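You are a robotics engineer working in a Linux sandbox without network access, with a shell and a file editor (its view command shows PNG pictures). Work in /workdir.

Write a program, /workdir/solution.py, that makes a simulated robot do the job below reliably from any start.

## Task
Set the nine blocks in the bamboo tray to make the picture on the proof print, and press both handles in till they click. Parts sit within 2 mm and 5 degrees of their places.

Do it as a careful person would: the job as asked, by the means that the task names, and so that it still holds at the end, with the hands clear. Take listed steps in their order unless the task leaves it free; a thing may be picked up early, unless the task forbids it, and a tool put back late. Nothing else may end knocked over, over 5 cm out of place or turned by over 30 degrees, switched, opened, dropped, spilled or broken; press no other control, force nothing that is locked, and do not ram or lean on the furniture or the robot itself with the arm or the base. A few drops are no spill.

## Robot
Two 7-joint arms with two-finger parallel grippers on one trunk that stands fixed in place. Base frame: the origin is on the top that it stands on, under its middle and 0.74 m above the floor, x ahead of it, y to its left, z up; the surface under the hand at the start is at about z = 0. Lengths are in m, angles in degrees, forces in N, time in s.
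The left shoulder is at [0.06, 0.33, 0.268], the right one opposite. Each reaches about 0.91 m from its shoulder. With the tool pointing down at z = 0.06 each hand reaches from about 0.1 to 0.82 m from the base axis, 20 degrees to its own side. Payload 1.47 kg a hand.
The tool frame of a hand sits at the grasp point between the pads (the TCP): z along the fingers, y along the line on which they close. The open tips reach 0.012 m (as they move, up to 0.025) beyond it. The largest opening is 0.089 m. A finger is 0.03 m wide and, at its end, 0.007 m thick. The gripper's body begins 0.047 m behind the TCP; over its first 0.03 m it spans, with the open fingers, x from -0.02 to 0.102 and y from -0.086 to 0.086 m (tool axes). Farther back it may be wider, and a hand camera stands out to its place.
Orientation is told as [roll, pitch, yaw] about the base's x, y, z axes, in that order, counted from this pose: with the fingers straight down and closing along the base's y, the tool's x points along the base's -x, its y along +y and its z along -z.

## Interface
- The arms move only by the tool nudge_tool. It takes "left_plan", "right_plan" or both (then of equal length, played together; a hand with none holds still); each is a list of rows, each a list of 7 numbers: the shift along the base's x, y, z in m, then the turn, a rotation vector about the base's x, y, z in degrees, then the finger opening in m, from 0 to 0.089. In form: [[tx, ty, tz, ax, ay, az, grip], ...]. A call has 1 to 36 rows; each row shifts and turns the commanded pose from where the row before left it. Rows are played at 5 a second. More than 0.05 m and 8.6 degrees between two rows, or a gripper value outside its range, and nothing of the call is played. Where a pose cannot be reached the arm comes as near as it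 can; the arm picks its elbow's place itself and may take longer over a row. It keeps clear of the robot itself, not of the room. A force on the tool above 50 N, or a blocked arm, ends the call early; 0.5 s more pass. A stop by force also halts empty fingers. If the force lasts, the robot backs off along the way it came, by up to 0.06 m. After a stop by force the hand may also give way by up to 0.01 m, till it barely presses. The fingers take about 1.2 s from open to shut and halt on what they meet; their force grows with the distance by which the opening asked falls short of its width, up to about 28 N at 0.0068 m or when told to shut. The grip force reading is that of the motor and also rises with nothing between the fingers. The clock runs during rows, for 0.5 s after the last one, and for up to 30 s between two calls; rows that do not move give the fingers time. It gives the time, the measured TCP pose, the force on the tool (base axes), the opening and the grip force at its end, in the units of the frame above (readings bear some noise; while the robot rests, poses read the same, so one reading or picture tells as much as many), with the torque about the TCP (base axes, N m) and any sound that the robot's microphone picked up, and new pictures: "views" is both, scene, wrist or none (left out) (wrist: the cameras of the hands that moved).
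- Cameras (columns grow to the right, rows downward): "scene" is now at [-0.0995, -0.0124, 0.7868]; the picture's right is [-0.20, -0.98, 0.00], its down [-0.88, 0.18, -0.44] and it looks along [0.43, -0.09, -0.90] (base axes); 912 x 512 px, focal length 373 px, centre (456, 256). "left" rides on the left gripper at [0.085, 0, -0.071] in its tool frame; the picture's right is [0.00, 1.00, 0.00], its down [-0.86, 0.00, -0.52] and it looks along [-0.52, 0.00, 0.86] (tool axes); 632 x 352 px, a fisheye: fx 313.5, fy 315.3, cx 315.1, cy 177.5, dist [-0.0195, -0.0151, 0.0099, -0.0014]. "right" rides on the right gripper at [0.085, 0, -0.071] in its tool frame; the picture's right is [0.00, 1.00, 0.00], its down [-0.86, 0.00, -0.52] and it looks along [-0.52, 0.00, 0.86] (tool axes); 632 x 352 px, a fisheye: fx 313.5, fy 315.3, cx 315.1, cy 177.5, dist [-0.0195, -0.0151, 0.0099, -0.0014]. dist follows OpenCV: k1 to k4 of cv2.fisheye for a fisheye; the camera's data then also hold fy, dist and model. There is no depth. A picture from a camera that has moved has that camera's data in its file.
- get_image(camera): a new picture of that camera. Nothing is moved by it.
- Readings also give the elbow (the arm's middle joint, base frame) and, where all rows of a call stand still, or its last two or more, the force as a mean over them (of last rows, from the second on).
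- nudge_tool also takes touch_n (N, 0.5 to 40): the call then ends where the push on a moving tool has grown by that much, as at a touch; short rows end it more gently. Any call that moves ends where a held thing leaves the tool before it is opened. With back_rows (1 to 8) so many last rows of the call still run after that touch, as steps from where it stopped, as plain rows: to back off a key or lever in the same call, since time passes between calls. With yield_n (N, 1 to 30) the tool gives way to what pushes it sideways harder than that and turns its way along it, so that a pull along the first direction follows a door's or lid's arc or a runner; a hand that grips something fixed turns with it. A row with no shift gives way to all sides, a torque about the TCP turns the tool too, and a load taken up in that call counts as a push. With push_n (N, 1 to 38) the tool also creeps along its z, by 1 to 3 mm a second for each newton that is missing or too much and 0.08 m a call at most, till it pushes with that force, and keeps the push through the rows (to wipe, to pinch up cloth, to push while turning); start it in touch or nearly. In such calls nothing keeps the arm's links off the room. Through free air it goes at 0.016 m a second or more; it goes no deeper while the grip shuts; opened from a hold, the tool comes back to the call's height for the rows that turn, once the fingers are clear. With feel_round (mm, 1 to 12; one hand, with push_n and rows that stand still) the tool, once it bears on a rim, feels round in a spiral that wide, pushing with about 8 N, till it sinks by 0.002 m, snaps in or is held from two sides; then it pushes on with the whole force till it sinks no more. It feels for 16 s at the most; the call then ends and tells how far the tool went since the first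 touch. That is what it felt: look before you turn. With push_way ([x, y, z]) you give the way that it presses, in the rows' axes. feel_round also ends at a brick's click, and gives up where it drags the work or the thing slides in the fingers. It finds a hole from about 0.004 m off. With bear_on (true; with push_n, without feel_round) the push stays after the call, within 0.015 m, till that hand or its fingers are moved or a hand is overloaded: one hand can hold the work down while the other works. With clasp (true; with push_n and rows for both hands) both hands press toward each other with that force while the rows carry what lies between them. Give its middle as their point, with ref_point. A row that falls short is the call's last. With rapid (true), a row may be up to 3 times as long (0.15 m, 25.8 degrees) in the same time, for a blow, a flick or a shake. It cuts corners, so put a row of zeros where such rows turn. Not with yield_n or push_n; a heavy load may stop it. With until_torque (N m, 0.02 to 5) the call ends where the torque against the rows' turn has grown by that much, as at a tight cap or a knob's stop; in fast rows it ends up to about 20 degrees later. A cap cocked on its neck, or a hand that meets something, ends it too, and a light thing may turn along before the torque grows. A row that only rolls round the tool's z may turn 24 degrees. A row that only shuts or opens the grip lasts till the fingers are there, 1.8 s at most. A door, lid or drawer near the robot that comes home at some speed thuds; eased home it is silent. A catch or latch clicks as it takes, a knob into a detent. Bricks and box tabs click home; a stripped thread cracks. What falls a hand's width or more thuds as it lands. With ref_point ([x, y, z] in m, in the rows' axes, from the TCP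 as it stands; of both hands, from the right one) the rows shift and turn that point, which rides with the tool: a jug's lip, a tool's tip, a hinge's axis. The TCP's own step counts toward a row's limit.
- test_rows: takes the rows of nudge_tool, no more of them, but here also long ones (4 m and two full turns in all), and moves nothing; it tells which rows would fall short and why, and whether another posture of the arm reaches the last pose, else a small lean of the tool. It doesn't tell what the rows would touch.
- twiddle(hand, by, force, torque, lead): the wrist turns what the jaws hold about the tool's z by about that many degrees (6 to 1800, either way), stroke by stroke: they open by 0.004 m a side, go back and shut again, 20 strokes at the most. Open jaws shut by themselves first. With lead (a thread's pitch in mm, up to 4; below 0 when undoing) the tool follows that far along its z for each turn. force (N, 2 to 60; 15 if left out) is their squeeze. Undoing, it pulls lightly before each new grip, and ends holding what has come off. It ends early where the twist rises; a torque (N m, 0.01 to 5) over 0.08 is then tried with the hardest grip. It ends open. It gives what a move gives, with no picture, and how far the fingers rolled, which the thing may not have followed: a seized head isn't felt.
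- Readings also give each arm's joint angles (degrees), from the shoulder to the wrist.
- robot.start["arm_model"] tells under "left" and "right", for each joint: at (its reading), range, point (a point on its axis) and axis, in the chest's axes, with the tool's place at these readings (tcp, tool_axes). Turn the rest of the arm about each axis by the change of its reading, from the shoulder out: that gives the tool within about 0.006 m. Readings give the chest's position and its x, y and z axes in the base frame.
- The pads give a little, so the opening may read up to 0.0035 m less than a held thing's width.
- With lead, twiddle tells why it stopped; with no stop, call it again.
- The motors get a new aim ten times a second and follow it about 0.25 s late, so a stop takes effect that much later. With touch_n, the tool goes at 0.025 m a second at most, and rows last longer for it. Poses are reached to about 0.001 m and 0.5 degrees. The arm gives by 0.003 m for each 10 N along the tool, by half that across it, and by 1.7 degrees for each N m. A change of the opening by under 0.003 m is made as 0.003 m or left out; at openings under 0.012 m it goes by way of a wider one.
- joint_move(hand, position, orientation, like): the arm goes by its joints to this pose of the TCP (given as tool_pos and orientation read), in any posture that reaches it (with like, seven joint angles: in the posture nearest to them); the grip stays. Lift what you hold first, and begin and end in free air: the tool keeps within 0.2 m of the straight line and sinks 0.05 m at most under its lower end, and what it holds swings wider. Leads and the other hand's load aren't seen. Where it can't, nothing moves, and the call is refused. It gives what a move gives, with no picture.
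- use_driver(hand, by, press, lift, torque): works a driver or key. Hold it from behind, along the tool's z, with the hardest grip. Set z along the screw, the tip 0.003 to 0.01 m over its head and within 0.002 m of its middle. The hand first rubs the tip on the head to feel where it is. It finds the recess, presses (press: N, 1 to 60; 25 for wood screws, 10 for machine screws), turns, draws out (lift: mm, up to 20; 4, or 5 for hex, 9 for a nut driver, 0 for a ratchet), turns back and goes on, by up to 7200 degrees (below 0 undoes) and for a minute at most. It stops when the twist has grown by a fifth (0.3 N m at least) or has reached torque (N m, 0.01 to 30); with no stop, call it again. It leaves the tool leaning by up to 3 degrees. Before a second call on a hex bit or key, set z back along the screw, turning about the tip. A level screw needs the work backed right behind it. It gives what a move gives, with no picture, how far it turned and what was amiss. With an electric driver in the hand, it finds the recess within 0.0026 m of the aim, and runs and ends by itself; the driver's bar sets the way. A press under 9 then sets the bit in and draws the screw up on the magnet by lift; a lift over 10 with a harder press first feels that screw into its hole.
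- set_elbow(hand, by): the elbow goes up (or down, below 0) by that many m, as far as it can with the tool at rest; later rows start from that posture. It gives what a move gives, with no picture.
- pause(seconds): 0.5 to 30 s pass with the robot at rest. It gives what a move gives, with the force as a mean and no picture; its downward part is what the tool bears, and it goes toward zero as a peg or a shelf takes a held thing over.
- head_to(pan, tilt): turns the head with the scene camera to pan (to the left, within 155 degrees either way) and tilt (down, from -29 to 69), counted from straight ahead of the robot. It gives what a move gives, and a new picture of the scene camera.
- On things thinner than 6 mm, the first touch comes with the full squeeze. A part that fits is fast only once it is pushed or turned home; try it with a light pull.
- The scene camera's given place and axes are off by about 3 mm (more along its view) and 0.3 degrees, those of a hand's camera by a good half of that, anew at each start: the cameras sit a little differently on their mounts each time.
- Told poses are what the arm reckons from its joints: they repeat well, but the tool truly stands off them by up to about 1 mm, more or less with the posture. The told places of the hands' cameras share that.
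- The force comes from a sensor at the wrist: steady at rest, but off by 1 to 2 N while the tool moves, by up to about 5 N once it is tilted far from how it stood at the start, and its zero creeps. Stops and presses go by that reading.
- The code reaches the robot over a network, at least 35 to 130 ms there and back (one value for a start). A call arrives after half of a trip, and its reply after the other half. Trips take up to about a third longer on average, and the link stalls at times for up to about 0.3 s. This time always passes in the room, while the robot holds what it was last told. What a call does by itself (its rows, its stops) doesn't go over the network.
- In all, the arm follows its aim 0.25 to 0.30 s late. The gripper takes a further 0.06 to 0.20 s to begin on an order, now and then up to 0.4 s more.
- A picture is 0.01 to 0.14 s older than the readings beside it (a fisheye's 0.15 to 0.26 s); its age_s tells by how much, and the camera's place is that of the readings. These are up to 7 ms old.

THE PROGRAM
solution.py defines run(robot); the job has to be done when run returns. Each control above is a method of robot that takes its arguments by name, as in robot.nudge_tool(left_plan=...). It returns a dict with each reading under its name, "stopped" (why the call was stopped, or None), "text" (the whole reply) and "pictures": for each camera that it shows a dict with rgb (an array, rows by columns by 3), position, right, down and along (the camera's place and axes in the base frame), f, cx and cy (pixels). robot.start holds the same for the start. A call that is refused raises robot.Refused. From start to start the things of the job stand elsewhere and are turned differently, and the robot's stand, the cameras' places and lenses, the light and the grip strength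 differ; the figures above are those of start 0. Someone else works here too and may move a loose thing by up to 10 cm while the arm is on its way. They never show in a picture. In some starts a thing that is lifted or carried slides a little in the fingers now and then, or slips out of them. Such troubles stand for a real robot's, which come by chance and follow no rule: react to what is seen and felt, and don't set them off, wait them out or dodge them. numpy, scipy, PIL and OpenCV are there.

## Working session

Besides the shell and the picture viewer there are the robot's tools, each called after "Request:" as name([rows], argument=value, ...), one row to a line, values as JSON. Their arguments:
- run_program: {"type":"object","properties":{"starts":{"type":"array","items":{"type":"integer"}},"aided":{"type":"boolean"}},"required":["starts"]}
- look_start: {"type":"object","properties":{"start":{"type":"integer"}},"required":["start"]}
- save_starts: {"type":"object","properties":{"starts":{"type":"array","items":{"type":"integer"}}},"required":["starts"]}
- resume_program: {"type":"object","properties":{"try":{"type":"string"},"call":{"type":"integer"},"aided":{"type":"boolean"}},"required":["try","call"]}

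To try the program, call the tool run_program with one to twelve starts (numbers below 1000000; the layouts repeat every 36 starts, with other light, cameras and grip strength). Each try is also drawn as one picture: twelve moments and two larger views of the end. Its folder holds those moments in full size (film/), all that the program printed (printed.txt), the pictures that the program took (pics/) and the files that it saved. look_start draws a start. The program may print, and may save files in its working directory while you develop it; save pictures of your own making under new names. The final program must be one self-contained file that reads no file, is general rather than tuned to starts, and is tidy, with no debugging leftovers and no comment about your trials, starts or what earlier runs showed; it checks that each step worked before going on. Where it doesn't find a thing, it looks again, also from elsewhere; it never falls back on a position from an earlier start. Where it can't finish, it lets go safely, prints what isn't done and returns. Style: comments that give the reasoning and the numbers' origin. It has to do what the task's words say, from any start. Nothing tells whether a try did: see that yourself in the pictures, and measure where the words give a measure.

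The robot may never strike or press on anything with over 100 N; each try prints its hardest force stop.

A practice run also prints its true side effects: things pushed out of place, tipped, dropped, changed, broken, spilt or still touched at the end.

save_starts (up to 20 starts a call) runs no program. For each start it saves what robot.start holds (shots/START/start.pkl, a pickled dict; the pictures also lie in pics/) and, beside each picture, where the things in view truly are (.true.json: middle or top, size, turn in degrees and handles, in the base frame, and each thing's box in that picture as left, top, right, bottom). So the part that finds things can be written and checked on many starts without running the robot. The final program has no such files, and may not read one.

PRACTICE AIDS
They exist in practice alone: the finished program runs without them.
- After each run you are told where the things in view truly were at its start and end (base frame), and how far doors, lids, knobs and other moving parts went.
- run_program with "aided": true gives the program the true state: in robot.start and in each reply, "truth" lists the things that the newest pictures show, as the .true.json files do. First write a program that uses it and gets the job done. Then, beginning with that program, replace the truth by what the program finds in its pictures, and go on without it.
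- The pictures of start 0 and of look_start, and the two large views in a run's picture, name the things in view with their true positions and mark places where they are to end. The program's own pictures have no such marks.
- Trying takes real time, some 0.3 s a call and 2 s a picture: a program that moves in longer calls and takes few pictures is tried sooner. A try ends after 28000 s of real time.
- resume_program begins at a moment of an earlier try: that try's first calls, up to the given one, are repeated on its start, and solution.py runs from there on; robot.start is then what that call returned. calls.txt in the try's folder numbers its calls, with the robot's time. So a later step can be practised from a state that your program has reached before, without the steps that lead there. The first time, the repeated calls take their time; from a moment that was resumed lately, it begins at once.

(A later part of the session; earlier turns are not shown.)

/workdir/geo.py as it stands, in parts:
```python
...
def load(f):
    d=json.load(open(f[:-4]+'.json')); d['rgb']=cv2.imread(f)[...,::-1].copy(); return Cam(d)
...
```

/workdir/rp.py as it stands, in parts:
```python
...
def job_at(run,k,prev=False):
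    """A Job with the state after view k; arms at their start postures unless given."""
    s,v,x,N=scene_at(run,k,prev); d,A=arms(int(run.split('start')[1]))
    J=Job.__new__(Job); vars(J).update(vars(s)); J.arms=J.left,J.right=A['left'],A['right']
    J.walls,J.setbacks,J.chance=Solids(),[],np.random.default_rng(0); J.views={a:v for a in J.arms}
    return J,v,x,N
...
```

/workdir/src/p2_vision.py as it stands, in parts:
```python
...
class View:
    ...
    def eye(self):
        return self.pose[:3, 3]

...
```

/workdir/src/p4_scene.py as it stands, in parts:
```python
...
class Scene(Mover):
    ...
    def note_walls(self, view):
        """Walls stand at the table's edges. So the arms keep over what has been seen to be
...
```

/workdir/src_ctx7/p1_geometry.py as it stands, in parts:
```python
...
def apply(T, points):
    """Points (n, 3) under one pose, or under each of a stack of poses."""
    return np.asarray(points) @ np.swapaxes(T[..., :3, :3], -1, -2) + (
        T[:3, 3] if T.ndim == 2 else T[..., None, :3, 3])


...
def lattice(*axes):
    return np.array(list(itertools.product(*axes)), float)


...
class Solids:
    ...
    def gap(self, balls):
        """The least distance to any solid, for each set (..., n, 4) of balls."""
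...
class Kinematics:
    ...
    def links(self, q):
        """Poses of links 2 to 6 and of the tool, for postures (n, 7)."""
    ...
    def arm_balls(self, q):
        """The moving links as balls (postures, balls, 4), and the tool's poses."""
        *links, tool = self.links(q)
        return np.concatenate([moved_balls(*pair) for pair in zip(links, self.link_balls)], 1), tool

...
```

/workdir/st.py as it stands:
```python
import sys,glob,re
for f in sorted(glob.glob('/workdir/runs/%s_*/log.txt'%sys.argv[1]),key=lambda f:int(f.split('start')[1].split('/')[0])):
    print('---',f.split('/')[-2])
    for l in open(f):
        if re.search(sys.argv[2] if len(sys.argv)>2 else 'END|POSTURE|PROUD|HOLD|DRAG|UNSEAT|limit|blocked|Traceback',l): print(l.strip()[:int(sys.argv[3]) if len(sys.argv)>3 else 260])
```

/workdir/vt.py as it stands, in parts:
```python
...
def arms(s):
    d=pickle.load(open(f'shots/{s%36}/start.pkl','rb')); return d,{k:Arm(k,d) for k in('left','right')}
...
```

View /workdir/runs/027_start33/film.png

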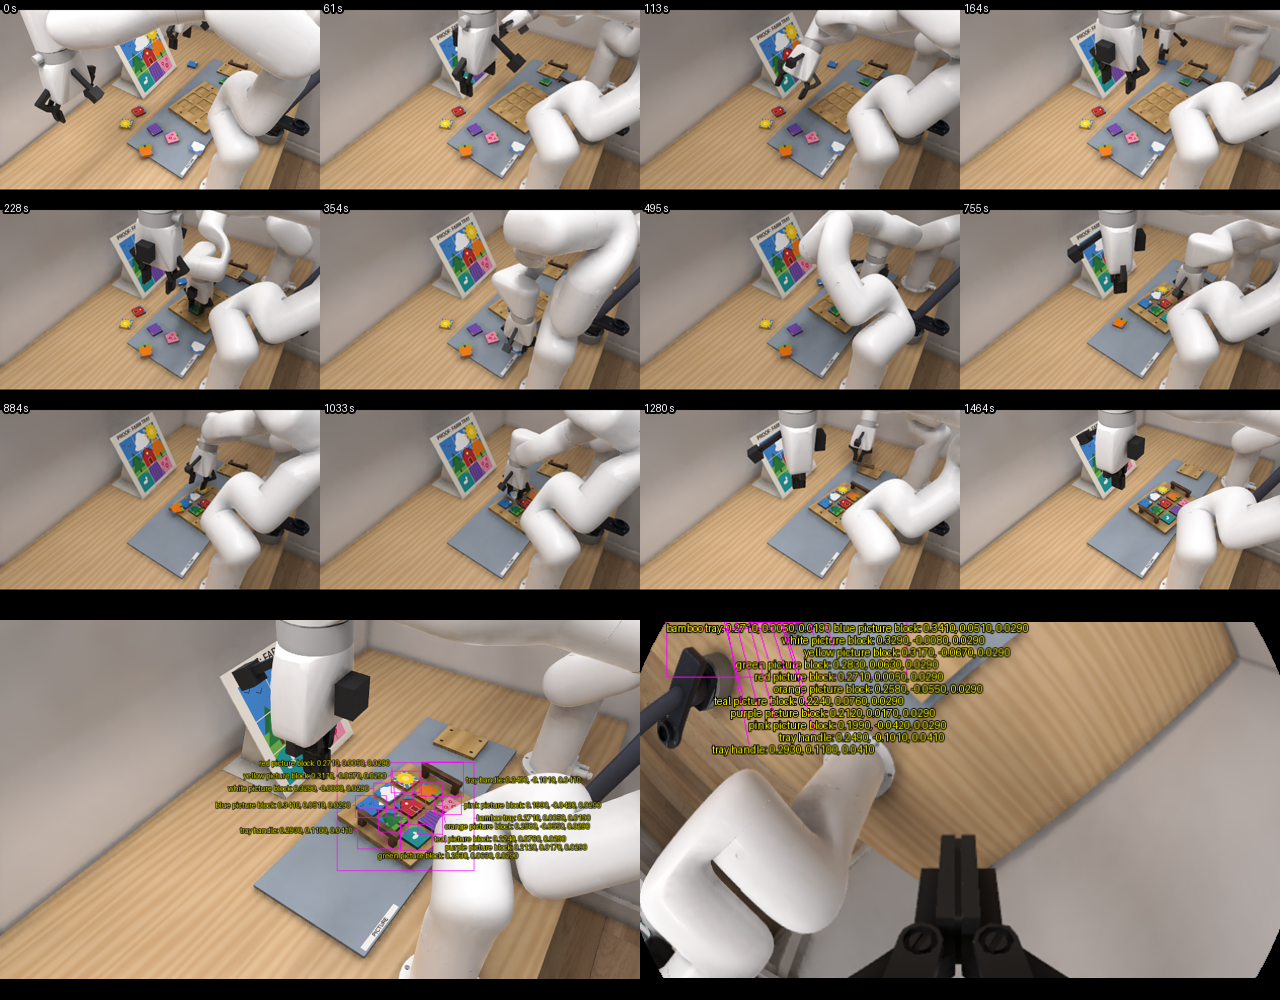

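```bash
cd /workdir && cat rp.py && cat > tmp/t40.py <<'E'
import pickle,sys,numpy as np
sys.path.insert(0,'.')
from rp import *
jm=pickle.load(open('runs/027_start33/jm.pkl','rb'))
np.set_printoptions(precision=3,suppress=True,linewidth=200)
j=job_at('027_start33',7)
print(j.table)
for T,h in j.walls.boxes: print('wall at', apply(T,np.array([-.5,0,0])), T[:3,0])
a=j.right
for i,(h,q0,like,got,st,dt) in enumerate(jm[:26]):
    if h!='right': continue
    def info(q):
        b=a.arm_balls(np.array(q))[0][0]
        return 'ymin %.3f xmin %.3f wallgap %.3f'%((b[:,1]-b[:,3]).min(),(b[:,0]-b[:,3]).min(), j.walls.gap(b))
    print(i,np.round(q0),np.round(like),np.round(got) if got else None,str(st)[22:60],'%.1f'%dt)
    print('     like',info(like),'| got',info(got) if got else '')
E
OMP_NUM_THREADS=1 python3 tmp/t40.py
```

```text
from vt import *
exec(compile(open('/workdir/src/p4_scene.py').read(),'p4','exec'))
def scene_at(run,k,prev=True):
    """A Scene with the state before view k (poses from view k-1, seats and loads from k)."""
    v,x=lv(run,k); p=pickle.load(open(f'/workdir/runs/{run}/v{max(k-1,0):03d}.pkl','rb')) if prev else x
    s=Scene.__new__(Scene); s.print,s.tray,s.board=Print(),make_tray(),make_board(); s.handles=[Handle(1),Handle(2)]; s.back=Back()
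    s.tiles=get_tiles(run)
    names=dict(zip(['print','tray','board']+COL+['handle 1','handle 2','back'],s.things))
    for n,t in names.items():
        if n in x['things']:
            t.pose,t.missing,t.in_hand,t.seat=x['things'][n]
            if t.in_hand is None and t.seat is None and n in p['things'] and p['things'][n][0] is not None and p['things'][n][2] is None: t.pose,t.missing=p['things'][n][:2]
    s.tray.fill([t for t in s.things if t.seat is not None])
    return s,v,x,names
_T={}
def get_tiles(run):
    if run not in _T:
        for k in range(2,12):
            v,x=lv(run,k+1)
            if 'pink' in x['things']: break
        v,x=lv(run,k); _T[run]=(v,x['things']['print'][0])
    return {(i//3,i%3):b for i,b in enumerate(tiles_from(*_T[run]))}
def tr(x,name):
    return [t for t in x['truth'] or [] if t['name']==name]
exec(compile(open('/workdir/src/p5_task.py').read(),'p5','exec'))
def job_at(run,k,prev=False):
    """A Job with the state after view k; arms at their start postures unless given."""
    s,v,x,N=scene_at(run,k,prev); d,A=arms(int(run.split('start')[1]))
    J=Job.__new__(Job); vars(J).update(vars(s)); J.arms=J.left,J.right=A['left'],A['right']
    J.walls,J.setbacks,J.chance=Solids(),[],np.random.default_rng(0); J.views={a:v for a in J.arms}
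    return J,v,x,N
def ps(T): return '(%.4f %.4f %.4f y%.1f t%.1f)' % (*T[:3, 3], np.degrees(np.arctan2(T[1, 0], T[0, 0])), tilt(T[:3, 2]))Traceback (most recent call last):
  File "/workdir/tmp/t40.py", line 7, in <module>
    print(j.table)
          ^^^^^^^
AttributeError: 'tuple' object has no attribute 'table'
```

```bash
cd /workdir && cat vt.py; cat > tmp/t40.py <<'E'
import pickle,sys,numpy as np
sys.path.insert(0,'.')
from rp import *
run=sys.argv[1]; K=int(sys.argv[2]); n=int(sys.argv[3])
jm=pickle.load(open(f'runs/{run}/jm.pkl','rb'))
np.set_printoptions(precision=3,suppress=True,linewidth=200)
table=lattice((0, .5), (-.52, .52))
for k in range(K+1):
    j,v,x,N=job_at(run,k); j.table=table
    if v.eye[2]>.25: j.note_walls(v)
    table=j.table
    print(k,[ (apply(T,np.array([-.5,0,0]))[:2], np.round(np.degrees(np.arctan2(T[1,0],T[0,0])))) for T,h in j.walls.boxes])
print(j.table)
a=j.right
for i,(h,q0,like,got,st,dt) in enumerate(jm[:n]):
    if h!='right': continue
    def info(q):
        b=a.arm_balls(np.array(q))[0][0]
        return 'ymin %.3f xmin %.3f wallgap %.3f'%((b[:,1]-b[:,3]).min(),(b[:,0]-b[:,3]).min(), j.walls.gap(b))
    print(i,np.round(q0),np.round(like),np.round(got) if got else None,str(st)[22:60],'%.1f'%dt)
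    print('     like',info(like),'| got',info(got) if got else '')
E
OMP_NUM_THREADS=1 python3 tmp/t40.py 027_start33 7 26
```

```text
import pickle,time,glob,numpy as np,cv2,sys
np.set_printoptions(precision=3,suppress=True,linewidth=200)
for p in('p1_geometry','p2_vision','p3_motion'): exec(compile(open(f'/workdir/src/{p}.py').read(),p,'exec'))
from survey2 import truth
from mont import mont
Arm.spread_postures=lambda s:None
def arms(s):
    d=pickle.load(open(f'shots/{s%36}/start.pkl','rb')); return d,{k:Arm(k,d) for k in('left','right')}
def mkview(pic,last,A,side,gains=(1,1,1),err=(0,0,0)):
    for a in A.values(): a.read(last)
    o=A['left' if side=='right' else 'right']; a=A[side]
    own=Solids(moved_boxes(a.tool,[(T,h+.002) for T,h in finger_boxes(a.width)]),moved_balls(a.tool,finger_balls(a.width)[finger_balls(a.width)[:,3]>0]))
    return View(pic,gains,err,own+o.solids()+MAST+Solids(balls=np.vstack([x.column_balls() for x in A.values()]+[a.arm_balls(a.q)[0][0][:13]])))
def draw(view,items,scale=2,others=Solids()):
    im=cv2.resize(np.uint8(np.clip(view.rgb[...,::-1],0,255)),None,fx=scale,fy=scale,interpolation=cv2.INTER_CUBIC)
    for th,T in items:
        ch,_=th.visible(T,view,others); P,_,_=th.sightlines(T,view,ch)
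        for u in (view.project(P)+.5)*scale-.5: cv2.circle(im,(int(u[0]*16),int(u[1]*16)),12,(0,255,0),-1,cv2.LINE_AA,4)
    return im
def best(th,guesses,view,others=Solids(),sup=None,reach=.005):
    r=[th.check(T,view,others,sup,reach) for T in guesses]
    return max(r,key=lambda x:x[1]) if r else (None,0,0)
def true_print(th):
    p=th['proof print']; return flat(*p['centre'][:2],0,p['yaw'])@pose((.003,-.0965+.0695,.124))@turn(X,60)
def dd(A,B): return np.round(difference(A,B)*[1e3,1e3,1e3,57.3,57.3,57.3],1)
def tiles_from(view,T,n=48):
    return [Block(r,c,view.sample(apply(T,face_points(n,TILE/2)+[(c-1)*TILE,(1-r)*TILE,0]))) for r in range(3) for c in range(3)]
COL='blue white yellow green red orange teal purple pink'.split()
def loadrun(run):
    s=int(run.split('start')[1]); d,A=arms(s); V=[]
    for f in sorted(glob.glob(run+'/v*.pkl')):
        x=pickle.load(open(f,'rb')); V.append((f.split('/')[-1][:-4],mkview(x['pic'],x['last'],A,x['side'],white_balance(d['pictures'][x['side']]['rgb']))))
    return s,V

def true_sup(th):
    t=th['picture work board']; B=flat(*t['centre'][:2],HOLDER_TOP,t['yaw'])@pose((.29,0,0)); t=th['bamboo tray']; G=flat(*t['centre'][:2],TRAY_TOP,t['yaw'])
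    return Solids([(pose((0,0,-.5)),np.array([2,2,.5])),(B@pose((-.29,0,BOARD[2]-HOLDER_TOP)),BOARD-[.003,.003,0]),(B@pose((0,0,-.005)),HOLDER-[.003,.026,0]),(G@pose((0,0,-.012)),TRAY-[.003,.003,0])])
def load1(s,n):
    d,A=arms(s); x=pickle.load(open(f'runs/009_start{s}/{n}.pkl','rb')); return mkview(x['pic'],x['last'],A,x['side'],white_balance(d['pictures'][x['side']]['rgb']))
def lv(run,k):
    x=pickle.load(open(f'runs/{run}/v{k:03d}.pkl','rb')); x['pic']['rgb']=cv2.imdecode(x['pic']['rgb'],1)
    return View(x['pic'],x['gains'],x['offset'],Solids(*x['blocked'])),x
def mkthing(n):
    return {'print':Print,'tray':make_tray,'board':make_board}[n]() if n in('print','tray','board') else Back() if n=='back' else Handle(1) if 'handle' in n else Block(*divmod(COL.index(n),3),np.ones((48,48,3)))
def showv(run,k,scale=1,names=None):
    v,x=lv(run,k); it=[(mkthing(n),t[0]) for n,t in x['things'].items() if t[0] is not None and not t[1] and (names is None or n in names)]
    im=draw(v,it,scale); cv2.putText(im,f'{run} {k}',(60,14),0,.45,(0,255,255),1); return im
0 [(array([ 0.25, -0.47]), np.float64(-90.0)), (array([ 0.606, -0.095]), np.float64(-15.0)), (array([0.098, 0.866]), np.float64(105.0))]
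1 [(array([ 0.25, -0.47]), np.float64(-90.0)), (array([ 0.654, -0.057]), np.float64(-8.0)), (array([0.098, 0.866]), np.float64(105.0))]
2 [(array([ 0.25, -0.47]), np.float64(-90.0)), (array([0.683, 0.   ]), np.float64(0.0)), (array([0.098, 0.866]), np.float64(105.0))]
3 []
4 [(array([ 0.255, -0.59 ]), np.float64(-89.0)), (array([0.683, 0.   ]), np.float64(0.0)), (array([0.098, 0.866]), np.float64(105.0))]
5 [(array([ 0.25, -0.59]), np.float64(-90.0)), (array([0.683, 0.   ]), np.float64(0.0)), (array([0.098, 0.866]), np.float64(105.0))]
6 [(array([ 0.25, -0.59]), np.float64(-90.0)), (array([0.683, 0.   ]), np.float64(0.0)), (array([0.098, 0.866]), np.float64(105.0))]
7 [(array([ 0.25, -0.59]), np.float64(-90.0)), (array([0.683, 0.   ]), np.float64(0.0)), (array([0.098, 0.866]), np.float64(105.0))]
[[ 0.733  0.682]
 [ 0.719  0.824]
 [ 0.703  0.84 ]
 [ 0.671  0.872]
 [ 0.639  0.896]
 [ 0.615  0.912]
 [ 0.583  0.928]
 [ 0.567  0.936]
 [ 0.535  0.952]
 [ 0.511  0.96 ]
 [ 0.487  0.968]
 [ 0.455  0.976]
 [ 0.407  0.984]
 [ 0.345  0.984]
 [ 0.321  0.96 ]
 [ 0.     0.52 ]
 [-0.35  -0.072]
 [-0.35  -0.086]
 [-0.057 -0.624]
 [-0.049 -0.632]
 [-0.033 -0.64 ]
 [ 0.223 -0.64 ]
 [ 0.698 -0.639]
 [ 0.724 -0.637]
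 [ 0.726 -0.635]
 [ 0.728 -0.619]
 [ 0.732 -0.291]
 [ 0.733  0.298]]
2 [  43.    5.    6.   86.   -0.   89. -131.] [  73.   -6.  -11.  125.  -52.   67. -130.] [  69.   -6.   -7.  125.  -52.   67. -130.]  2.1
     like ymin -0.396 xmin -0.059 wallgap 0.194 | got ymin -0.396 xmin -0.059 wallgap 0.195
3 [  69.   -6.   -7.  125.  -52.   67. -130.] [ 56. -10.   8. 138.  34.  13. -32.] [ 60. -10.   4. 138.  32.  13. -30.]  5.8
     like ymin -0.408 xmin -0.058 wallgap 0.182 | got ymin -0.410 xmin -0.059 wallgap 0.180
4 [ 60. -10.   4. 138.  32.  13. -30.] [ 42. -14.  22. 150. 119. -40.  66.] [ 42. -14.  23. 150. 120. -40.  66.]  2.9
     like ymin -0.412 xmin -0.056 wallgap 0.178 | got ymin -0.414 xmin -0.056 wallgap 0.177
5 [ 42. -14.  23. 150. 120. -40.  65.] [ 41.  -3.  37. 144. 148. -74. -38.] [ 49.  -3.  29. 144. 148. -74. -38.]  12.1
     like ymin -0.384 xmin -0.040 wallgap 0.206 | got ymin -0.385 xmin -0.046 wallgap 0.206
6 [ 49.  -3.  29. 144. 148. -74. -38.] [ 51.  -1. -20. 134. 134. -62. -26.] [ 25.  -2.   5. 134. 135. -62. -27.]  7.9
     like ymin -0.423 xmin -0.045 wallgap 0.167 | got ymin -0.421 xmin -0.021 wallgap 0.169
7 [ 25.  -2.   5. 134. 134. -62. -26.] [ 51. -18.  -2. 148.  64.  -8. -22.] [ 49. -18.  -0. 148.  66.  -7. -24.]  6.8
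     like ymin -0.461 xmin -0.065 wallgap 0.129 | got ymin -0.459 xmin -0.064 wallgap 0.132
8 [ 49. -18.  -0. 148.  66.  -7. -24.] [ 77. -34. -10. 163.  -7.  46. -18.] [ 76. -34.  -8. 163.  -5.  46. -19.]  2.2
     like ymin -0.528 xmin -0.071 wallgap 0.062 | got ymin -0.527 xmin -0.072 wallgap 0.063
9 [ 76. -34.  -8. 163.  -5.  46. -19.] [111. -41.  18. 150. -12.  87.  78.] [108. -42.  21. 150. -10.  87.  76.]  2.7
     like ymin -0.538 xmin -0.178 wallgap 0.052 | got ymin -0.545 xmin -0.178 wallgap 0.045
10 [107. -42.  21. 150. -10.  87.  76.] [120. -54. -20. 138. -32.  92. 105.] [113. -52. -17. 138. -29.  89. 101.]  4.1
     like ymin -0.555 xmin -0.050 wallgap 0.035 | got ymin -0.563 xmin -0.053 wallgap 0.027
11 [113. -52. -17. 138. -29.  89. 101.] [133. -65. -61. 125. -54.  97. 134.] [129. -59. -62. 126. -50.  92. 131.]  1.9
     like ymin -0.540 xmin -0.040 wallgap 0.050 | got ymin -0.541 xmin -0.044 wallgap 0.050
12 [129. -59. -62. 126. -50.  92. 131.] [139. -76. -35. 119. -37. 126. 128.] [131. -71. -36. 120. -35. 121. 122.]  5.1
     like ymin -0.546 xmin -0.035 wallgap 0.045 | got ymin -0.566 xmin -0.042 wallgap 0.025
13 [131. -71. -36. 120. -35. 121. 122.] [149. -94.  -8. 112. -24. 161. 126.] [ 84. -69. -29. 122. -30. 119.  61.] the arm was blocked (forearm on someth 4.0
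     like ymin -0.536 xmin -0.026 wallgap 0.054 | got ymin -0.657 xmin -0.069 wallgap -0.066
14 [ 84. -69. -29. 122. -30. 119.  61.] [117. -81. -18. 117. -27. 140.  94.] [ 94. -73. -26. 120. -29. 125.  70.] the arm was blocked (upper arm on some 2.3
     like ymin -0.631 xmin -0.052 wallgap -0.041 | got ymin -0.648 xmin -0.059 wallgap -0.058
15 [ 94. -73. -26. 120. -29. 125.  70.] [120. -83. -17. 116. -27. 142.  96.] [ 94. -73. -25. 120. -29. 127.  72.] the arm was blocked (upper arm on some 1.2
     like ymin -0.625 xmin -0.050 wallgap -0.035 | got ymin -0.647 xmin -0.059 wallgap -0.057
16 [ 94. -73. -25. 120. -29. 127.  72.] [120. -83. -17. 116. -28. 143. 119.] [ 95. -71. -24. 120. -29. 126.  76.] the arm was blocked (upper arm on some 2.3
     like ymin -0.626 xmin -0.050 wallgap -0.036 | got ymin -0.643 xmin -0.059 wallgap -0.053
17 [ 95. -71. -24. 120. -29. 126.  76.] [ 64. -42.  -7. 122. -13. 101.  41.] [ 61. -42.  -5. 122. -12. 101.  39.]  1.9
     like ymin -0.562 xmin -0.084 wallgap 0.028 | got ymin -0.558 xmin -0.086 wallgap 0.032
18 [ 61. -42.  -5. 122. -12. 101.  39.] [ 34. -13.   9. 124.   3.  77.   6.] [ 33. -13.  10. 124.   3.  77.   6.]  1.6
     like ymin -0.434 xmin -0.048 wallgap 0.156 | got ymin -0.434 xmin -0.048 wallgap 0.156
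19 [ 33. -13.  10. 124.   3.  77.   6.] [ 14. -30.   4. 125.   1.  89.  22.] [ 13. -31.   5. 126.   1.  89.  22.]  2.0
     like ymin -0.471 xmin -0.097 wallgap 0.119 | got ymin -0.470 xmin -0.098 wallgap 0.120
20 [ 13. -31.   5. 126.   1.  89.  22.] [ -6. -48.  -1. 127.  -1. 102.  38.] [ -7. -48.  -1. 127.  -0. 101.  38.]  1.3
     like ymin -0.445 xmin -0.181 wallgap 0.145 | got ymin -0.447 xmin -0.182 wallgap 0.144
```

```bash
cd /workdir && cat > tmp/t41.py <<'E'
import pickle,sys,glob,numpy as np
sys.path.insert(0,'.')
from rp import *
d,A=arms(0)
print(A['right'].low,A['right'].high)
rows=[]
for f in sorted(glob.glob('runs/02[0-7]_start*/jm.pkl')):
    run=f.split('/')[1]
    for i,(h,q0,like,got,st,dt) in enumerate(pickle.load(open(f,'rb'))):
        if q0 is None: continue
        a=A[h]; like=np.array(like)
        if got is None: dev=-1
        elif st and 'held thing' in str(st): continue
        else: dev=np.abs(np.array(got)-like).max()
        rows.append((run,i,h,np.array(q0),like,None if got is None else np.array(got),dev,st,dt))
pickle.dump(rows,open('tmp/jmall.pkl','wb'))
print(len(rows))
L=np.array([r[4] for r in rows]); D=np.array([r[6] for r in rows])
# a J1/J3 trade near J2=0 is no deviation: use elbow distance
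E=np.array([A[r[2]].links(r[4])[2][0,:3,3]-A[r[2]].shoulder for r in rows])
G=np.array([np.linalg.norm(A[r[2]].links(r[5])[2][0,:3,3]-A[r[2]].links(r[4])[2][0,:3,3]) if r[5] is not None else -1 for r in rows])
def tab(name,x,edges):
    print(name)
    for a,b in zip(edges,edges[1:]):
        m=(x>=a)&(x<b)
        if m.sum(): print('  %6.2f..%6.2f n %5d refused %4d  elbow off>3cm %3d >6cm %3d >12cm %3d'%(a,b,m.sum(),(G[m]<0).sum(),(G[m]>.03).sum(),(G[m]>.06).sum(),(G[m]>.12).sum()))
tab('|J2|',np.abs(L[:,1]),[0,20,30,40,50,60,70,80,90,130])
tab('J6',L[:,5],[-100,-80,-60,-30,0,30,60,90,110,130,145,160,180])
tab('J4',L[:,3],[0,60,90,120,140,150,160,180])
tab('elbow z',E[:,2],[-.3,0,.05,.1,.15,.2,.25,.3])
tab('elbow out',E[:,1]*np.array([A[r[2]].outward for r in rows]),[-.3,-.2,-.15,-.1,0,.1,.15,.2,.25,.3])
for r,g in zip(rows,G):
    if g>.06: print(r[0],r[1],r[2],np.round(r[3]).astype(int),np.round(r[4]).astype(int),np.round(r[5]).astype(int),'%.2f'%g,str(r[7])[22:50])
E
OMP_NUM_THREADS=1 python3 tmp/t41.py
```

```text
[-175. -116. -175.   -3. -175.  -95. -175.] [175. 118. 175. 181. 175. 178. 175.]
6649
|J2|
    0.00.. 20.00 n  1440 refused    4  elbow off>3cm   0 >6cm   0 >12cm   0
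   20.00.. 30.00 n  1051 refused    3  elbow off>3cm   0 >6cm   0 >12cm   0
   30.00.. 40.00 n  1311 refused    9  elbow off>3cm   3 >6cm   1 >12cm   1
   40.00.. 50.00 n  1455 refused   14  elbow off>3cm   8 >6cm   2 >12cm   0
   50.00.. 60.00 n   917 refused   13  elbow off>3cm  13 >6cm   9 >12cm   3
   60.00.. 70.00 n   276 refused    7  elbow off>3cm  16 >6cm  10 >12cm   8
   70.00.. 80.00 n    92 refused    3  elbow off>3cm   6 >6cm   4 >12cm   2
   80.00.. 90.00 n    73 refused    1  elbow off>3cm  21 >6cm  18 >12cm  11
   90.00..130.00 n    34 refused    2  elbow off>3cm  14 >6cm  14 >12cm  14
J6
  -100.00..-80.00 n    34 refused    0  elbow off>3cm   0 >6cm   0 >12cm   0
  -80.00..-60.00 n   847 refused    3  elbow off>3cm   1 >6cm   0 >12cm   0
  -60.00..-30.00 n  1071 refused   11  elbow off>3cm   2 >6cm   0 >12cm   0
  -30.00..  0.00 n   207 refused    6  elbow off>3cm   0 >6cm   0 >12cm   0
    0.00.. 30.00 n   272 refused    2  elbow off>3cm  17 >6cm  15 >12cm   9
   30.00.. 60.00 n  1498 refused   16  elbow off>3cm  15 >6cm   8 >12cm   4
   60.00.. 90.00 n  1652 refused   13  elbow off>3cm   7 >6cm   4 >12cm   4
   90.00..110.00 n   894 refused    5  elbow off>3cm   7 >6cm   3 >12cm   1
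  110.00..130.00 n   130 refused    0  elbow off>3cm   6 >6cm   2 >12cm   1
  130.00..145.00 n    21 refused    0  elbow off>3cm  10 >6cm  10 >12cm   6
  145.00..160.00 n    21 refused    0  elbow off>3cm  15 >6cm  15 >12cm  13
  160.00..180.00 n     2 refused    0  elbow off>3cm   1 >6cm   1 >12cm   1
J4
    0.00.. 60.00 n    27 refused    0  elbow off>3cm   0 >6cm   0 >12cm   0
   60.00.. 90.00 n   232 refused    2  elbow off>3cm   0 >6cm   0 >12cm   0
   90.00..120.00 n  1383 refused    9  elbow off>3cm  37 >6cm  34 >12cm  23
  120.00..140.00 n  2872 refused    9  elbow off>3cm  36 >6cm  23 >12cm  16
  140.00..150.00 n  1283 refused    2  elbow off>3cm   4 >6cm   1 >12cm   0
  150.00..160.00 n   663 refused   10  elbow off>3cm   3 >6cm   0 >12cm   0
  160.00..180.00 n   189 refused   24  elbow off>3cm   1 >6cm   0 >12cm   0
elbow z
   -0.30..  0.00 n     6 refused    2  elbow off>3cm   0 >6cm   0 >12cm   0
    0.00..  0.05 n    54 refused    0  elbow off>3cm  16 >6cm  14 >12cm  14
    0.05..  0.10 n   101 refused    2  elbow off>3cm  22 >6cm  21 >12cm  13
    0.10..  0.15 n   282 refused    8  elbow off>3cm  11 >6cm   7 >12cm   4
    0.15..  0.20 n   868 refused   13  elbow off>3cm  13 >6cm   7 >12cm   4
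    0.20..  0.25 n  2372 refused   19  elbow off>3cm  16 >6cm   8 >12cm   3
    0.25..  0.30 n  2966 refused   12  elbow off>3cm   3 >6cm   1 >12cm   1
elbow out
   -0.30.. -0.20 n   420 refused    4  elbow off>3cm   9 >6cm   6 >12cm   4
   -0.20.. -0.15 n   830 refused    9  elbow off>3cm   7 >6cm   3 >12cm   0
   -0.15.. -0.10 n   880 refused    2  elbow off>3cm   2 >6cm   1 >12cm   1
   -0.10..  0.00 n  2187 refused   25  elbow off>3cm   0 >6cm   0 >12cm   0
    0.00..  0.10 n  1339 refused    5  elbow off>3cm   3 >6cm   1 >12cm   1
    0.10..  0.15 n   445 refused    2  elbow off>3cm   3 >6cm   2 >12cm   1
    0.15..  0.20 n   333 refused    7  elbow off>3cm  20 >6cm  16 >12cm  14
    0.20..  0.25 n   149 refused    0  elbow off>3cm  25 >6cm  19 >12cm  11
    0.25..  0.30 n    66 refused    2  elbow off>3cm  12 >6cm  10 >12cm   7
020_start1 103 right [104 -75 -64 146 134 -49  68] [103 -77 -51 137  78  12  69] [ 88 -59 -52 136  93  33  65] 0.11 
020_start1 104 right [ 88 -59 -52 136  93  33  65] [102 -79 -38 128  21  74  70] [ 63 -52 -35 124  52  98  42] 0.21 
020_start19 117 right [-48  72 131 131 -48 106  29] [-66  86 159 118 -36 143  38] [-78  82 156 119 -36 136  26] 0.06 
020_start2 85 right [104 -76 -65 146 134 -48  68] [106 -79 -51 137  77  14  72] [ 88 -58 -51 136  94  38  68] 0.13 
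020_start2 86 right [ 88 -58 -51 136  94  38  68] [108 -82 -37 128  21  77  75] [ 55 -46 -32 122  57 112  40] 0.27 
020_start2 105 right [113 -62 -43 138 -67  81 -13] [111 -85 -22 118 -36 141 -10] [ 57 -62 -25 124 -24 113 -56] 0.26 
020_start34 18 right [-58 -56  22 125  18 108  51] [-88 -53  58 125 -52  22  38] [-61 -28  49 122 -82  47  52] 0.14 
020_start34 262 left [ 50 -94  64 133  42 111  36] [ 48 -92  29 139  13 115  62] [ 74 -78  28 140   4 110  87] 0.15 
020_start34 282 right [ 116  -57  -46  123  -33  106 -104] [ 105  -83  -24  119  -36  137 -106] [  58  -62  -26  124  -24  113 -145] 0.23 
020_start34 299 left [ 55 -83  67 134  37 104  44] [ 49 -85  32 141  13 108   7] [ 62 -78  30 142   8 105  18] 0.07 
020_start5 109 right [-102   79  108  161  -29   63 -158] [-103   70  153  122  -31  122 -130] [-118   64  154  124  -26  115 -142] 0.07 
020_start9 137 right [ 112  -69  -50  131  -47  104 -124] [ 114  -86  -21  118  -36  143 -142] [  83  -73  -27  122  -32  125 -170] 0.16 
020_start9 138 right [  83  -73  -27  122  -32  125 -170] [ 114  -86  -21  118  -36  143 -142] [  83  -73  -27  122  -32  125 -170] 0.16 
021_start0 102 right [134 -76 -55 121  75  23 -93] [138 -85 -33 117  22  90 -79] [  92  -50  -41  112   54  122 -113] 0.24 
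021_start12 1 left [108 -64 -28 113 -27 125 -82] [140 -93 -11 113 -30 157 -22] [ 90 -76 -27 121 -34 128 -75] 0.24 
021_start12 21 right [-57 -56  21 125  18 108   6] [-68 -56  40 134 -35  49  38] [-54 -46  34 132 -49  58  48] 0.07 
021_start13 59 left [ -62  -48   94  126 -126  -65    2] [-60 -52  57 126 -54  21   4] [-36 -30  50 123 -81  44  17] 0.13 
021_start14 16 right [ -35  -51   13  126   10  103 -115] [-42 -40  32 128 -62  17 -66] [  5 -30   4 126 -87  42 -56] 0.13 
021_start14 110 right [  94   67 -153  123   28  118 -105] [ 112   60 -138  132  -24   58  -85] [ 66 -42 -30 125 -85 129 -47] 0.40 
021_start16 100 right [128 -75 -64 146 113 -47  99] [131 -81 -47 135  65  20 103] [ 80 -37 -38 134 102  75  97] 0.28 
021_start17 21 right [-61 -57  22 125  20 108 138] [-65 -55  42 133 -32  49 134] [-36 -39  28 130 -57  67 152] 0.13 
021_start17 35 right [ -64  -50  109  101 -136  -59   34] [-61 -53  65 113 -58  25  42] [-47 -30  69 111 -83  46  51] 0.11 
021_start18 99 right [131 -68 -77 124 128 -44  72] [104 -65 -59 124  78   7  88] [ 92 -47 -61 124  92  25  85] 0.09 
021_start18 100 right [ 92 -47 -61 124  92  25  85] [ 76 -61 -41 125  29  58 103] [ 51 -45 -35 122  52  74  87] 0.12 
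021_start3 72 left [ -48  -48   87  134 -124  -65  -66] [-48 -51  52 130 -55  20 -72] [-29 -35  45 127 -76  37 -61] 0.10 
021_start8 32 right [163 -54 -97 115 120 -70  90] [156 -67 -69 114  71   6  98] [142 -26 -84 114 104  44  95] 0.19 
021_start8 33 right [142 -26 -84 114 104  44  95] [141 -59 -47 113  37 101 105] [121 -42 -46 111  50 116  91] 0.11 
021_start8 82 right [127 -66 -38 136 -65  89 -20] [140 -93 -11 113 -30 157 -22] [ 65 -65 -27 124 -27 116 -94] 0.34 
023_start20 57 right [-50  70 140 133 -40 109 -10] [ -39   93  169  113  -29  158 -110] [ -92   75  153  121  -33  127 -166] 0.26 
023_start20 59 right [ -71   83  159  118  -34  139 -146] [ -54   90  163  116  -35  149 -130] [ -68   86  158  118  -36  141 -145] 0.07 
023_start20 105 right [-49  76 135 133 -66  95  39] [-39  93 169 113 -29 157 -66] [-120   63  154  124  -25  114 -143] 0.36 
023_start24 24 right [-70 -42  86 114 -89  -3 -49] [-60 -48  52 120 -37  51 -41] [-48 -38  49 118 -50  60 -32] 0.06 
023_start25 112 right [128 -75 -68 139 116 -47 -89] [102 -69 -53 134  70   5 -80] [ 67 -36 -44 133  98  43 -86] 0.20 
023_start25 124 left [ -43  -44   99  108 -122  -55  -90] [ -42  -48   57  117  -55   24 -104] [-20 -28  52 115 -81  45 -93] 0.11 
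023_start26 171 right [ 102  -70  -66  145  140  -45 -118] [  73  -64  -44  135   60   32 -114] [  50  -46  -38  133   80   54 -123] 0.12 
023_start26 185 left [-25  69 132 115 -28 120  75] [-39  93 169 113 -29 157 114] [-81  80 155 120 -35 134  68] 0.20 
023_start26 186 left [-81  80 155 120 -35 134  68] [-52  90 164 115 -34 151  98] [-83  79 155 120 -35 132  66] 0.16 
023_start26 187 left [-83  79 155 120 -35 132  66] [-63  86 161 117 -33 144  88] [-86  78 156 120 -32 132  66] 0.12 
023_start26 188 left [-86  78 156 120 -32 132  66] [-42  92 168 114 -31 156 110] [-87  78 154 121 -34 130  63] 0.22 
023_start27 140 right [-68  51 124 143  75  -5 -48] [-100   54  141  134   29   52  -35] [-116   46  148  132   43   60  -46] 0.07 
023_start31 1 left [107 -64 -28 114 -27 124 -60] [139 -93 -11 113 -30 157  22] [ 79 -71 -28 122 -31 123 -38] 0.29 
023_start31 14 left [ 130  -77  -65  106  -61  133 -107] [ 136  -85  -38  110  -45  145 -108] [ 123  -74  -44  112  -43  134 -122] 0.08 
023_start31 15 left [ 123  -74  -44  112  -43  134 -122] [ 141  -93  -11  113  -29  158 -110] [ 114  -86  -21  118  -36  142 -143] 0.13 
023_start31 52 right [-78  52 124 143  76  -6 -61] [-106   55  141  134   28   52  -40] [-124   44  149  132   45   62  -52] 0.08 
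023_start31 153 left [-41  66 139 121 -28 117 129] [-39  93 169 113 -29 157 114] [-81  80 155 120 -35 134  68] 0.20 
023_start31 154 left [-81  80 155 120 -35 134  68] [-62  86 161 117 -33 145  89] [-84  78 156 120 -33 133  68] 0.11 
023_start31 155 left [-84  78 156 120 -33 133  68] [-42  92 168 114 -31 156 110] [-85  79 154 120 -35 132  65] 0.21 
027_start33 13 right [131 -71 -36 120 -35 121 122] [149 -94  -8 112 -24 161 126] [ 84 -69 -29 122 -30 119  61] 0.30 the arm was blocked (forearm
027_start33 14 right [ 84 -69 -29 122 -30 119  61] [117 -81 -18 117 -27 140  94] [ 94 -73 -26 120 -29 125  70] 0.11 the arm was blocked (upper a
027_start33 15 right [ 94 -73 -26 120 -29 125  70] [120 -83 -17 116 -27 142  96] [ 94 -73 -25 120 -29 127  72] 0.13 the arm was blocked (upper a
027_start33 16 right [ 94 -73 -25 120 -29 127  72] [120 -83 -17 116 -28 143 119] [ 95 -71 -24 120 -29 126  76] 0.13 the arm was blocked (upper a
027_start41 107 right [129 -70 -73 131 123 -45  81] [102 -66 -56 129  75   7  93] [ 78 -38 -54 128  97  37  89] 0.16 
027_start42 115 right [129 -74 -68 139 116 -47 -89] [102 -69 -53 134  70   5 -80] [ 68 -36 -45 133  99  44 -86] 0.20 
027_start45 121 right [-49  56  90 116 152 -38 -46] [-46  69 116 115  92  27   8] [-55  50 110 116 103  45  10] 0.09 
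027_start45 122 right [-55  50 110 116 103  45  10] [-43  81 143 114  31  92  61] [-92  40 136 108  64 132  30] 0.25 
027_start56 51 right [-48  74 132 124 -45 112  51] [-39  93 169 113 -29 157 114] [-84  79 154 120 -35 132  66] 0.21 
027_start56 52 right [-84  79 154 120 -35 132  66] [-59  88 162 116 -35 147  90] [-85  79 154 120 -35 131  65] 0.13 
027_start56 68 right [-85  79 154 120 -35 131  65] [-83  64 143 132  23  70  93] [-27 -42  21 124  75 136  49] 0.39 
```

```bash
cd /workdir && awk '$1>470 && $1<700' runs/027_start38/log.txt | cut -c1-200 | head -70; python3 st.py 027 'END|TROUBLE|DRAG|dragged' 160 | sed -n '/start56/,$p'
```

```text
 470.1 view 50 call 328 left eye [ 0.293 -0.188  0.153] 0.5s
 471.9 == PICK red
 479.9 view 51 call 334 left eye [0.376 0.161 0.176] 0.4s MOVED 37 red(0.3560 0.2135 0.0183 y12.6 t5.0)err -0.0 -0.5 1.3 yaw 1.6 tilt 0
 485.2 view 52 call 338 left eye [0.281 0.207 0.184] 0.1s
 488.0 view 53 call 341 left eye [0.271 0.194 0.14 ] 0.1s
 488.0   close_on left red (0.3546 0.2132 0.0178 y11.5 t1.2) err -1.4 -0.8 0.8 yaw 0.5 tilt 0 cost 0 yaw 90 lean 0 at [0.    0.    0.022] open 0.060
 505.6 view 54 call 351 left eye [ 0.321 -0.044  0.184] 0.3s
 505.6   in hand change [-1.6 -0.3  1.7  0.  -0.4 -0.2] err -1.3 -0.6 -1.0 yaw -0.3 tilt 1 tray (0.3199 -0.1291 0.0259 y-90.3 t0.2)
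 512.7   touch z 0.0566 off [ 0.2 -0.3  0.6  0.  -0.1 -0. ] F [0.2 0.9 0.8] True
 513.7 view 55 call 358 left eye [ 0.323 -0.042  0.127] 0.3s
 513.7   TROUBLE the tray is not where it was
 513.7   SET ASIDE red
 527.7 == PICK red
 531.0 view 56 call 367 left eye [0.372 0.178 0.177] 0.1s
 533.6 view 57 call 370 left eye [0.369 0.178 0.141] 0.2s
 533.6   close_on left red (0.3713 0.0927 0.0176 y-90.5 t1.6) err -1.7 0.7 0.6 yaw 0.5 tilt 0 cost 0 yaw 90 lean 0 at [0.    0.    0.022] open 0.060
 545.0 view 58 call 378 left eye [ 0.322 -0.041  0.183] 0.3s
 545.0   in hand change [-0.4 -0.3  2.2  0.1  0.4 -0.3] err -1.3 -0.2 -0.4 yaw -0.1 tilt 1 tray (0.3200 -0.1291 0.0261 y-90.3 t0.2)
 552.9   touch z 0.0574 off [ 0.2 -0.   0.6 -0.2  0.1 -0.4] F [0.6 0.9 0.7] True
 554.0 view 59 call 385 left eye [ 0.324 -0.043  0.127] 0.3s
 554.0   TROUBLE the tray is not where it was
 554.0   SET ASIDE red
 569.5 == PICK red
 573.0 view 60 call 394 left eye [0.373 0.178 0.176] 0.1s
 575.7 view 61 call 397 left eye [0.371 0.179 0.139] 0.1s
 575.7   close_on left red (0.3722 0.0923 0.0179 y-90.6 t1.3) err -0.8 1.3 0.9 yaw 0.4 tilt 0 cost 0 yaw 90 lean 0 at [0.    0.    0.022] open 0.060
 586.9 view 62 call 405 left eye [ 0.321 -0.042  0.184] 0.4s
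 586.9   in hand change [-0.7 -0.5  1.7  0.1  0.2 -0.2] err -0.8 0.3 -0.7 yaw 0.0 tilt 1 tray (0.3199 -0.1290 0.0259 y-90.3 t0.2)
 594.7   touch z 0.0572 off [-0.3 -0.   1.1 -0.2 -0.  -0.3] F [0.5 0.4 0.6] True
 595.8 view 63 call 412 left eye [ 0.324 -0.042  0.126] 0.4s
 595.8   TROUBLE the tray is not where it was
 595.8   SET ASIDE red
 611.0 == PICK red
 614.6 view 64 call 421 left eye [0.373 0.178 0.177] 0.1s
 617.4 view 65 call 424 left eye [0.371 0.178 0.14 ] 0.1s
 617.4   close_on left red (0.3720 0.0916 0.0178 y-90.5 t1.7) err -1.0 1.6 0.8 yaw 0.5 tilt 0 cost 0 yaw 90 lean 0 at [0.    0.    0.022] open 0.060
 628.8 view 66 call 432 left eye [ 0.321 -0.042  0.183] 0.4s
 628.8   in hand change [-1.6 -0.2  2.   0.1 -0.2 -0.3] err -0.6 -0.9 -1.1 yaw 0.8 tilt 1 tray (0.3200 -0.1292 0.0258 y-90.3 t0.1)
 637.0   touch z 0.0568 off [ 0.6  0.   0.5 -0.3 -0.1 -0.4] F [0.4 0.4 0.9] True
 638.1 view 67 call 439 left eye [ 0.324 -0.042  0.128] 0.3s
 638.1   TROUBLE the tray is not where it was
 638.1   SET ASIDE red
 652.3 == PICK red
 656.0 view 68 call 448 left eye [0.373 0.177 0.177] 0.1s
 658.6 view 69 call 451 left eye [0.369 0.179 0.14 ] 0.1s
 658.6   close_on left red (0.3714 0.0926 0.0179 y-90.8 t1.4) err -0.6 1.6 0.9 yaw 0.2 tilt 0 cost 0 yaw 90 lean 0 at [0.    0.    0.022] open 0.060
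 669.8 view 70 call 459 left eye [ 0.321 -0.042  0.184] 0.3s
 669.8   in hand change [-1.4 -0.4  1.9 -0.   0.4 -0.1] err -1.4 0.1 -1.2 yaw -0.0 tilt 1 tray (0.3199 -0.1291 0.0259 y-90.3 t0.1)
 677.3   touch z 0.0577 off [-0.6  0.5  1.4  0.   0.4  0.3] F [0.6 0.3 0.6] True
 678.4 view 71 call 466 left eye [ 0.323 -0.041  0.127] 0.3s
 678.4   TROUBLE the tray is not where it was
 678.4   SET ASIDE red
 694.0 == PICK red
 697.3 view 72 call 475 left eye [0.372 0.177 0.176] 0.1s
--- 027_start56
67.3   TROUBLE joint_move was refused: it found no way there; nothing moved
225.8   TROUBLE a finger landed on something beside the block in row 2, column 1
442.4   TROUBLE the right arm came out in another posture
560.5   TROUBLE the right arm came out in another posture
781.5   TROUBLE the hands could not get at the handle 2
945.5   TROUBLE the hands could not get at the handle 2
1032.4   TROUBLE the hands could not get at the handle 2
1118.4   TROUBLE the hands could not get at the handle 2
1201.2   TROUBLE the hands could not get at the handle 2
1462.5 END views 161 real 2109 {'joint_move was refused: it fou': 1, 'a finger landed on something b': 1, 'right arm came out in another ': 2, 'hands could not 
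--- 027_start57
663.1   TROUBLE joint_move was refused: it found no way there; nothing moved
687.1   TROUBLE joint_move was refused: it found no way there; nothing moved
925.6 END views 71 real 1314 {'joint_move was refused: it fou': 2}
```

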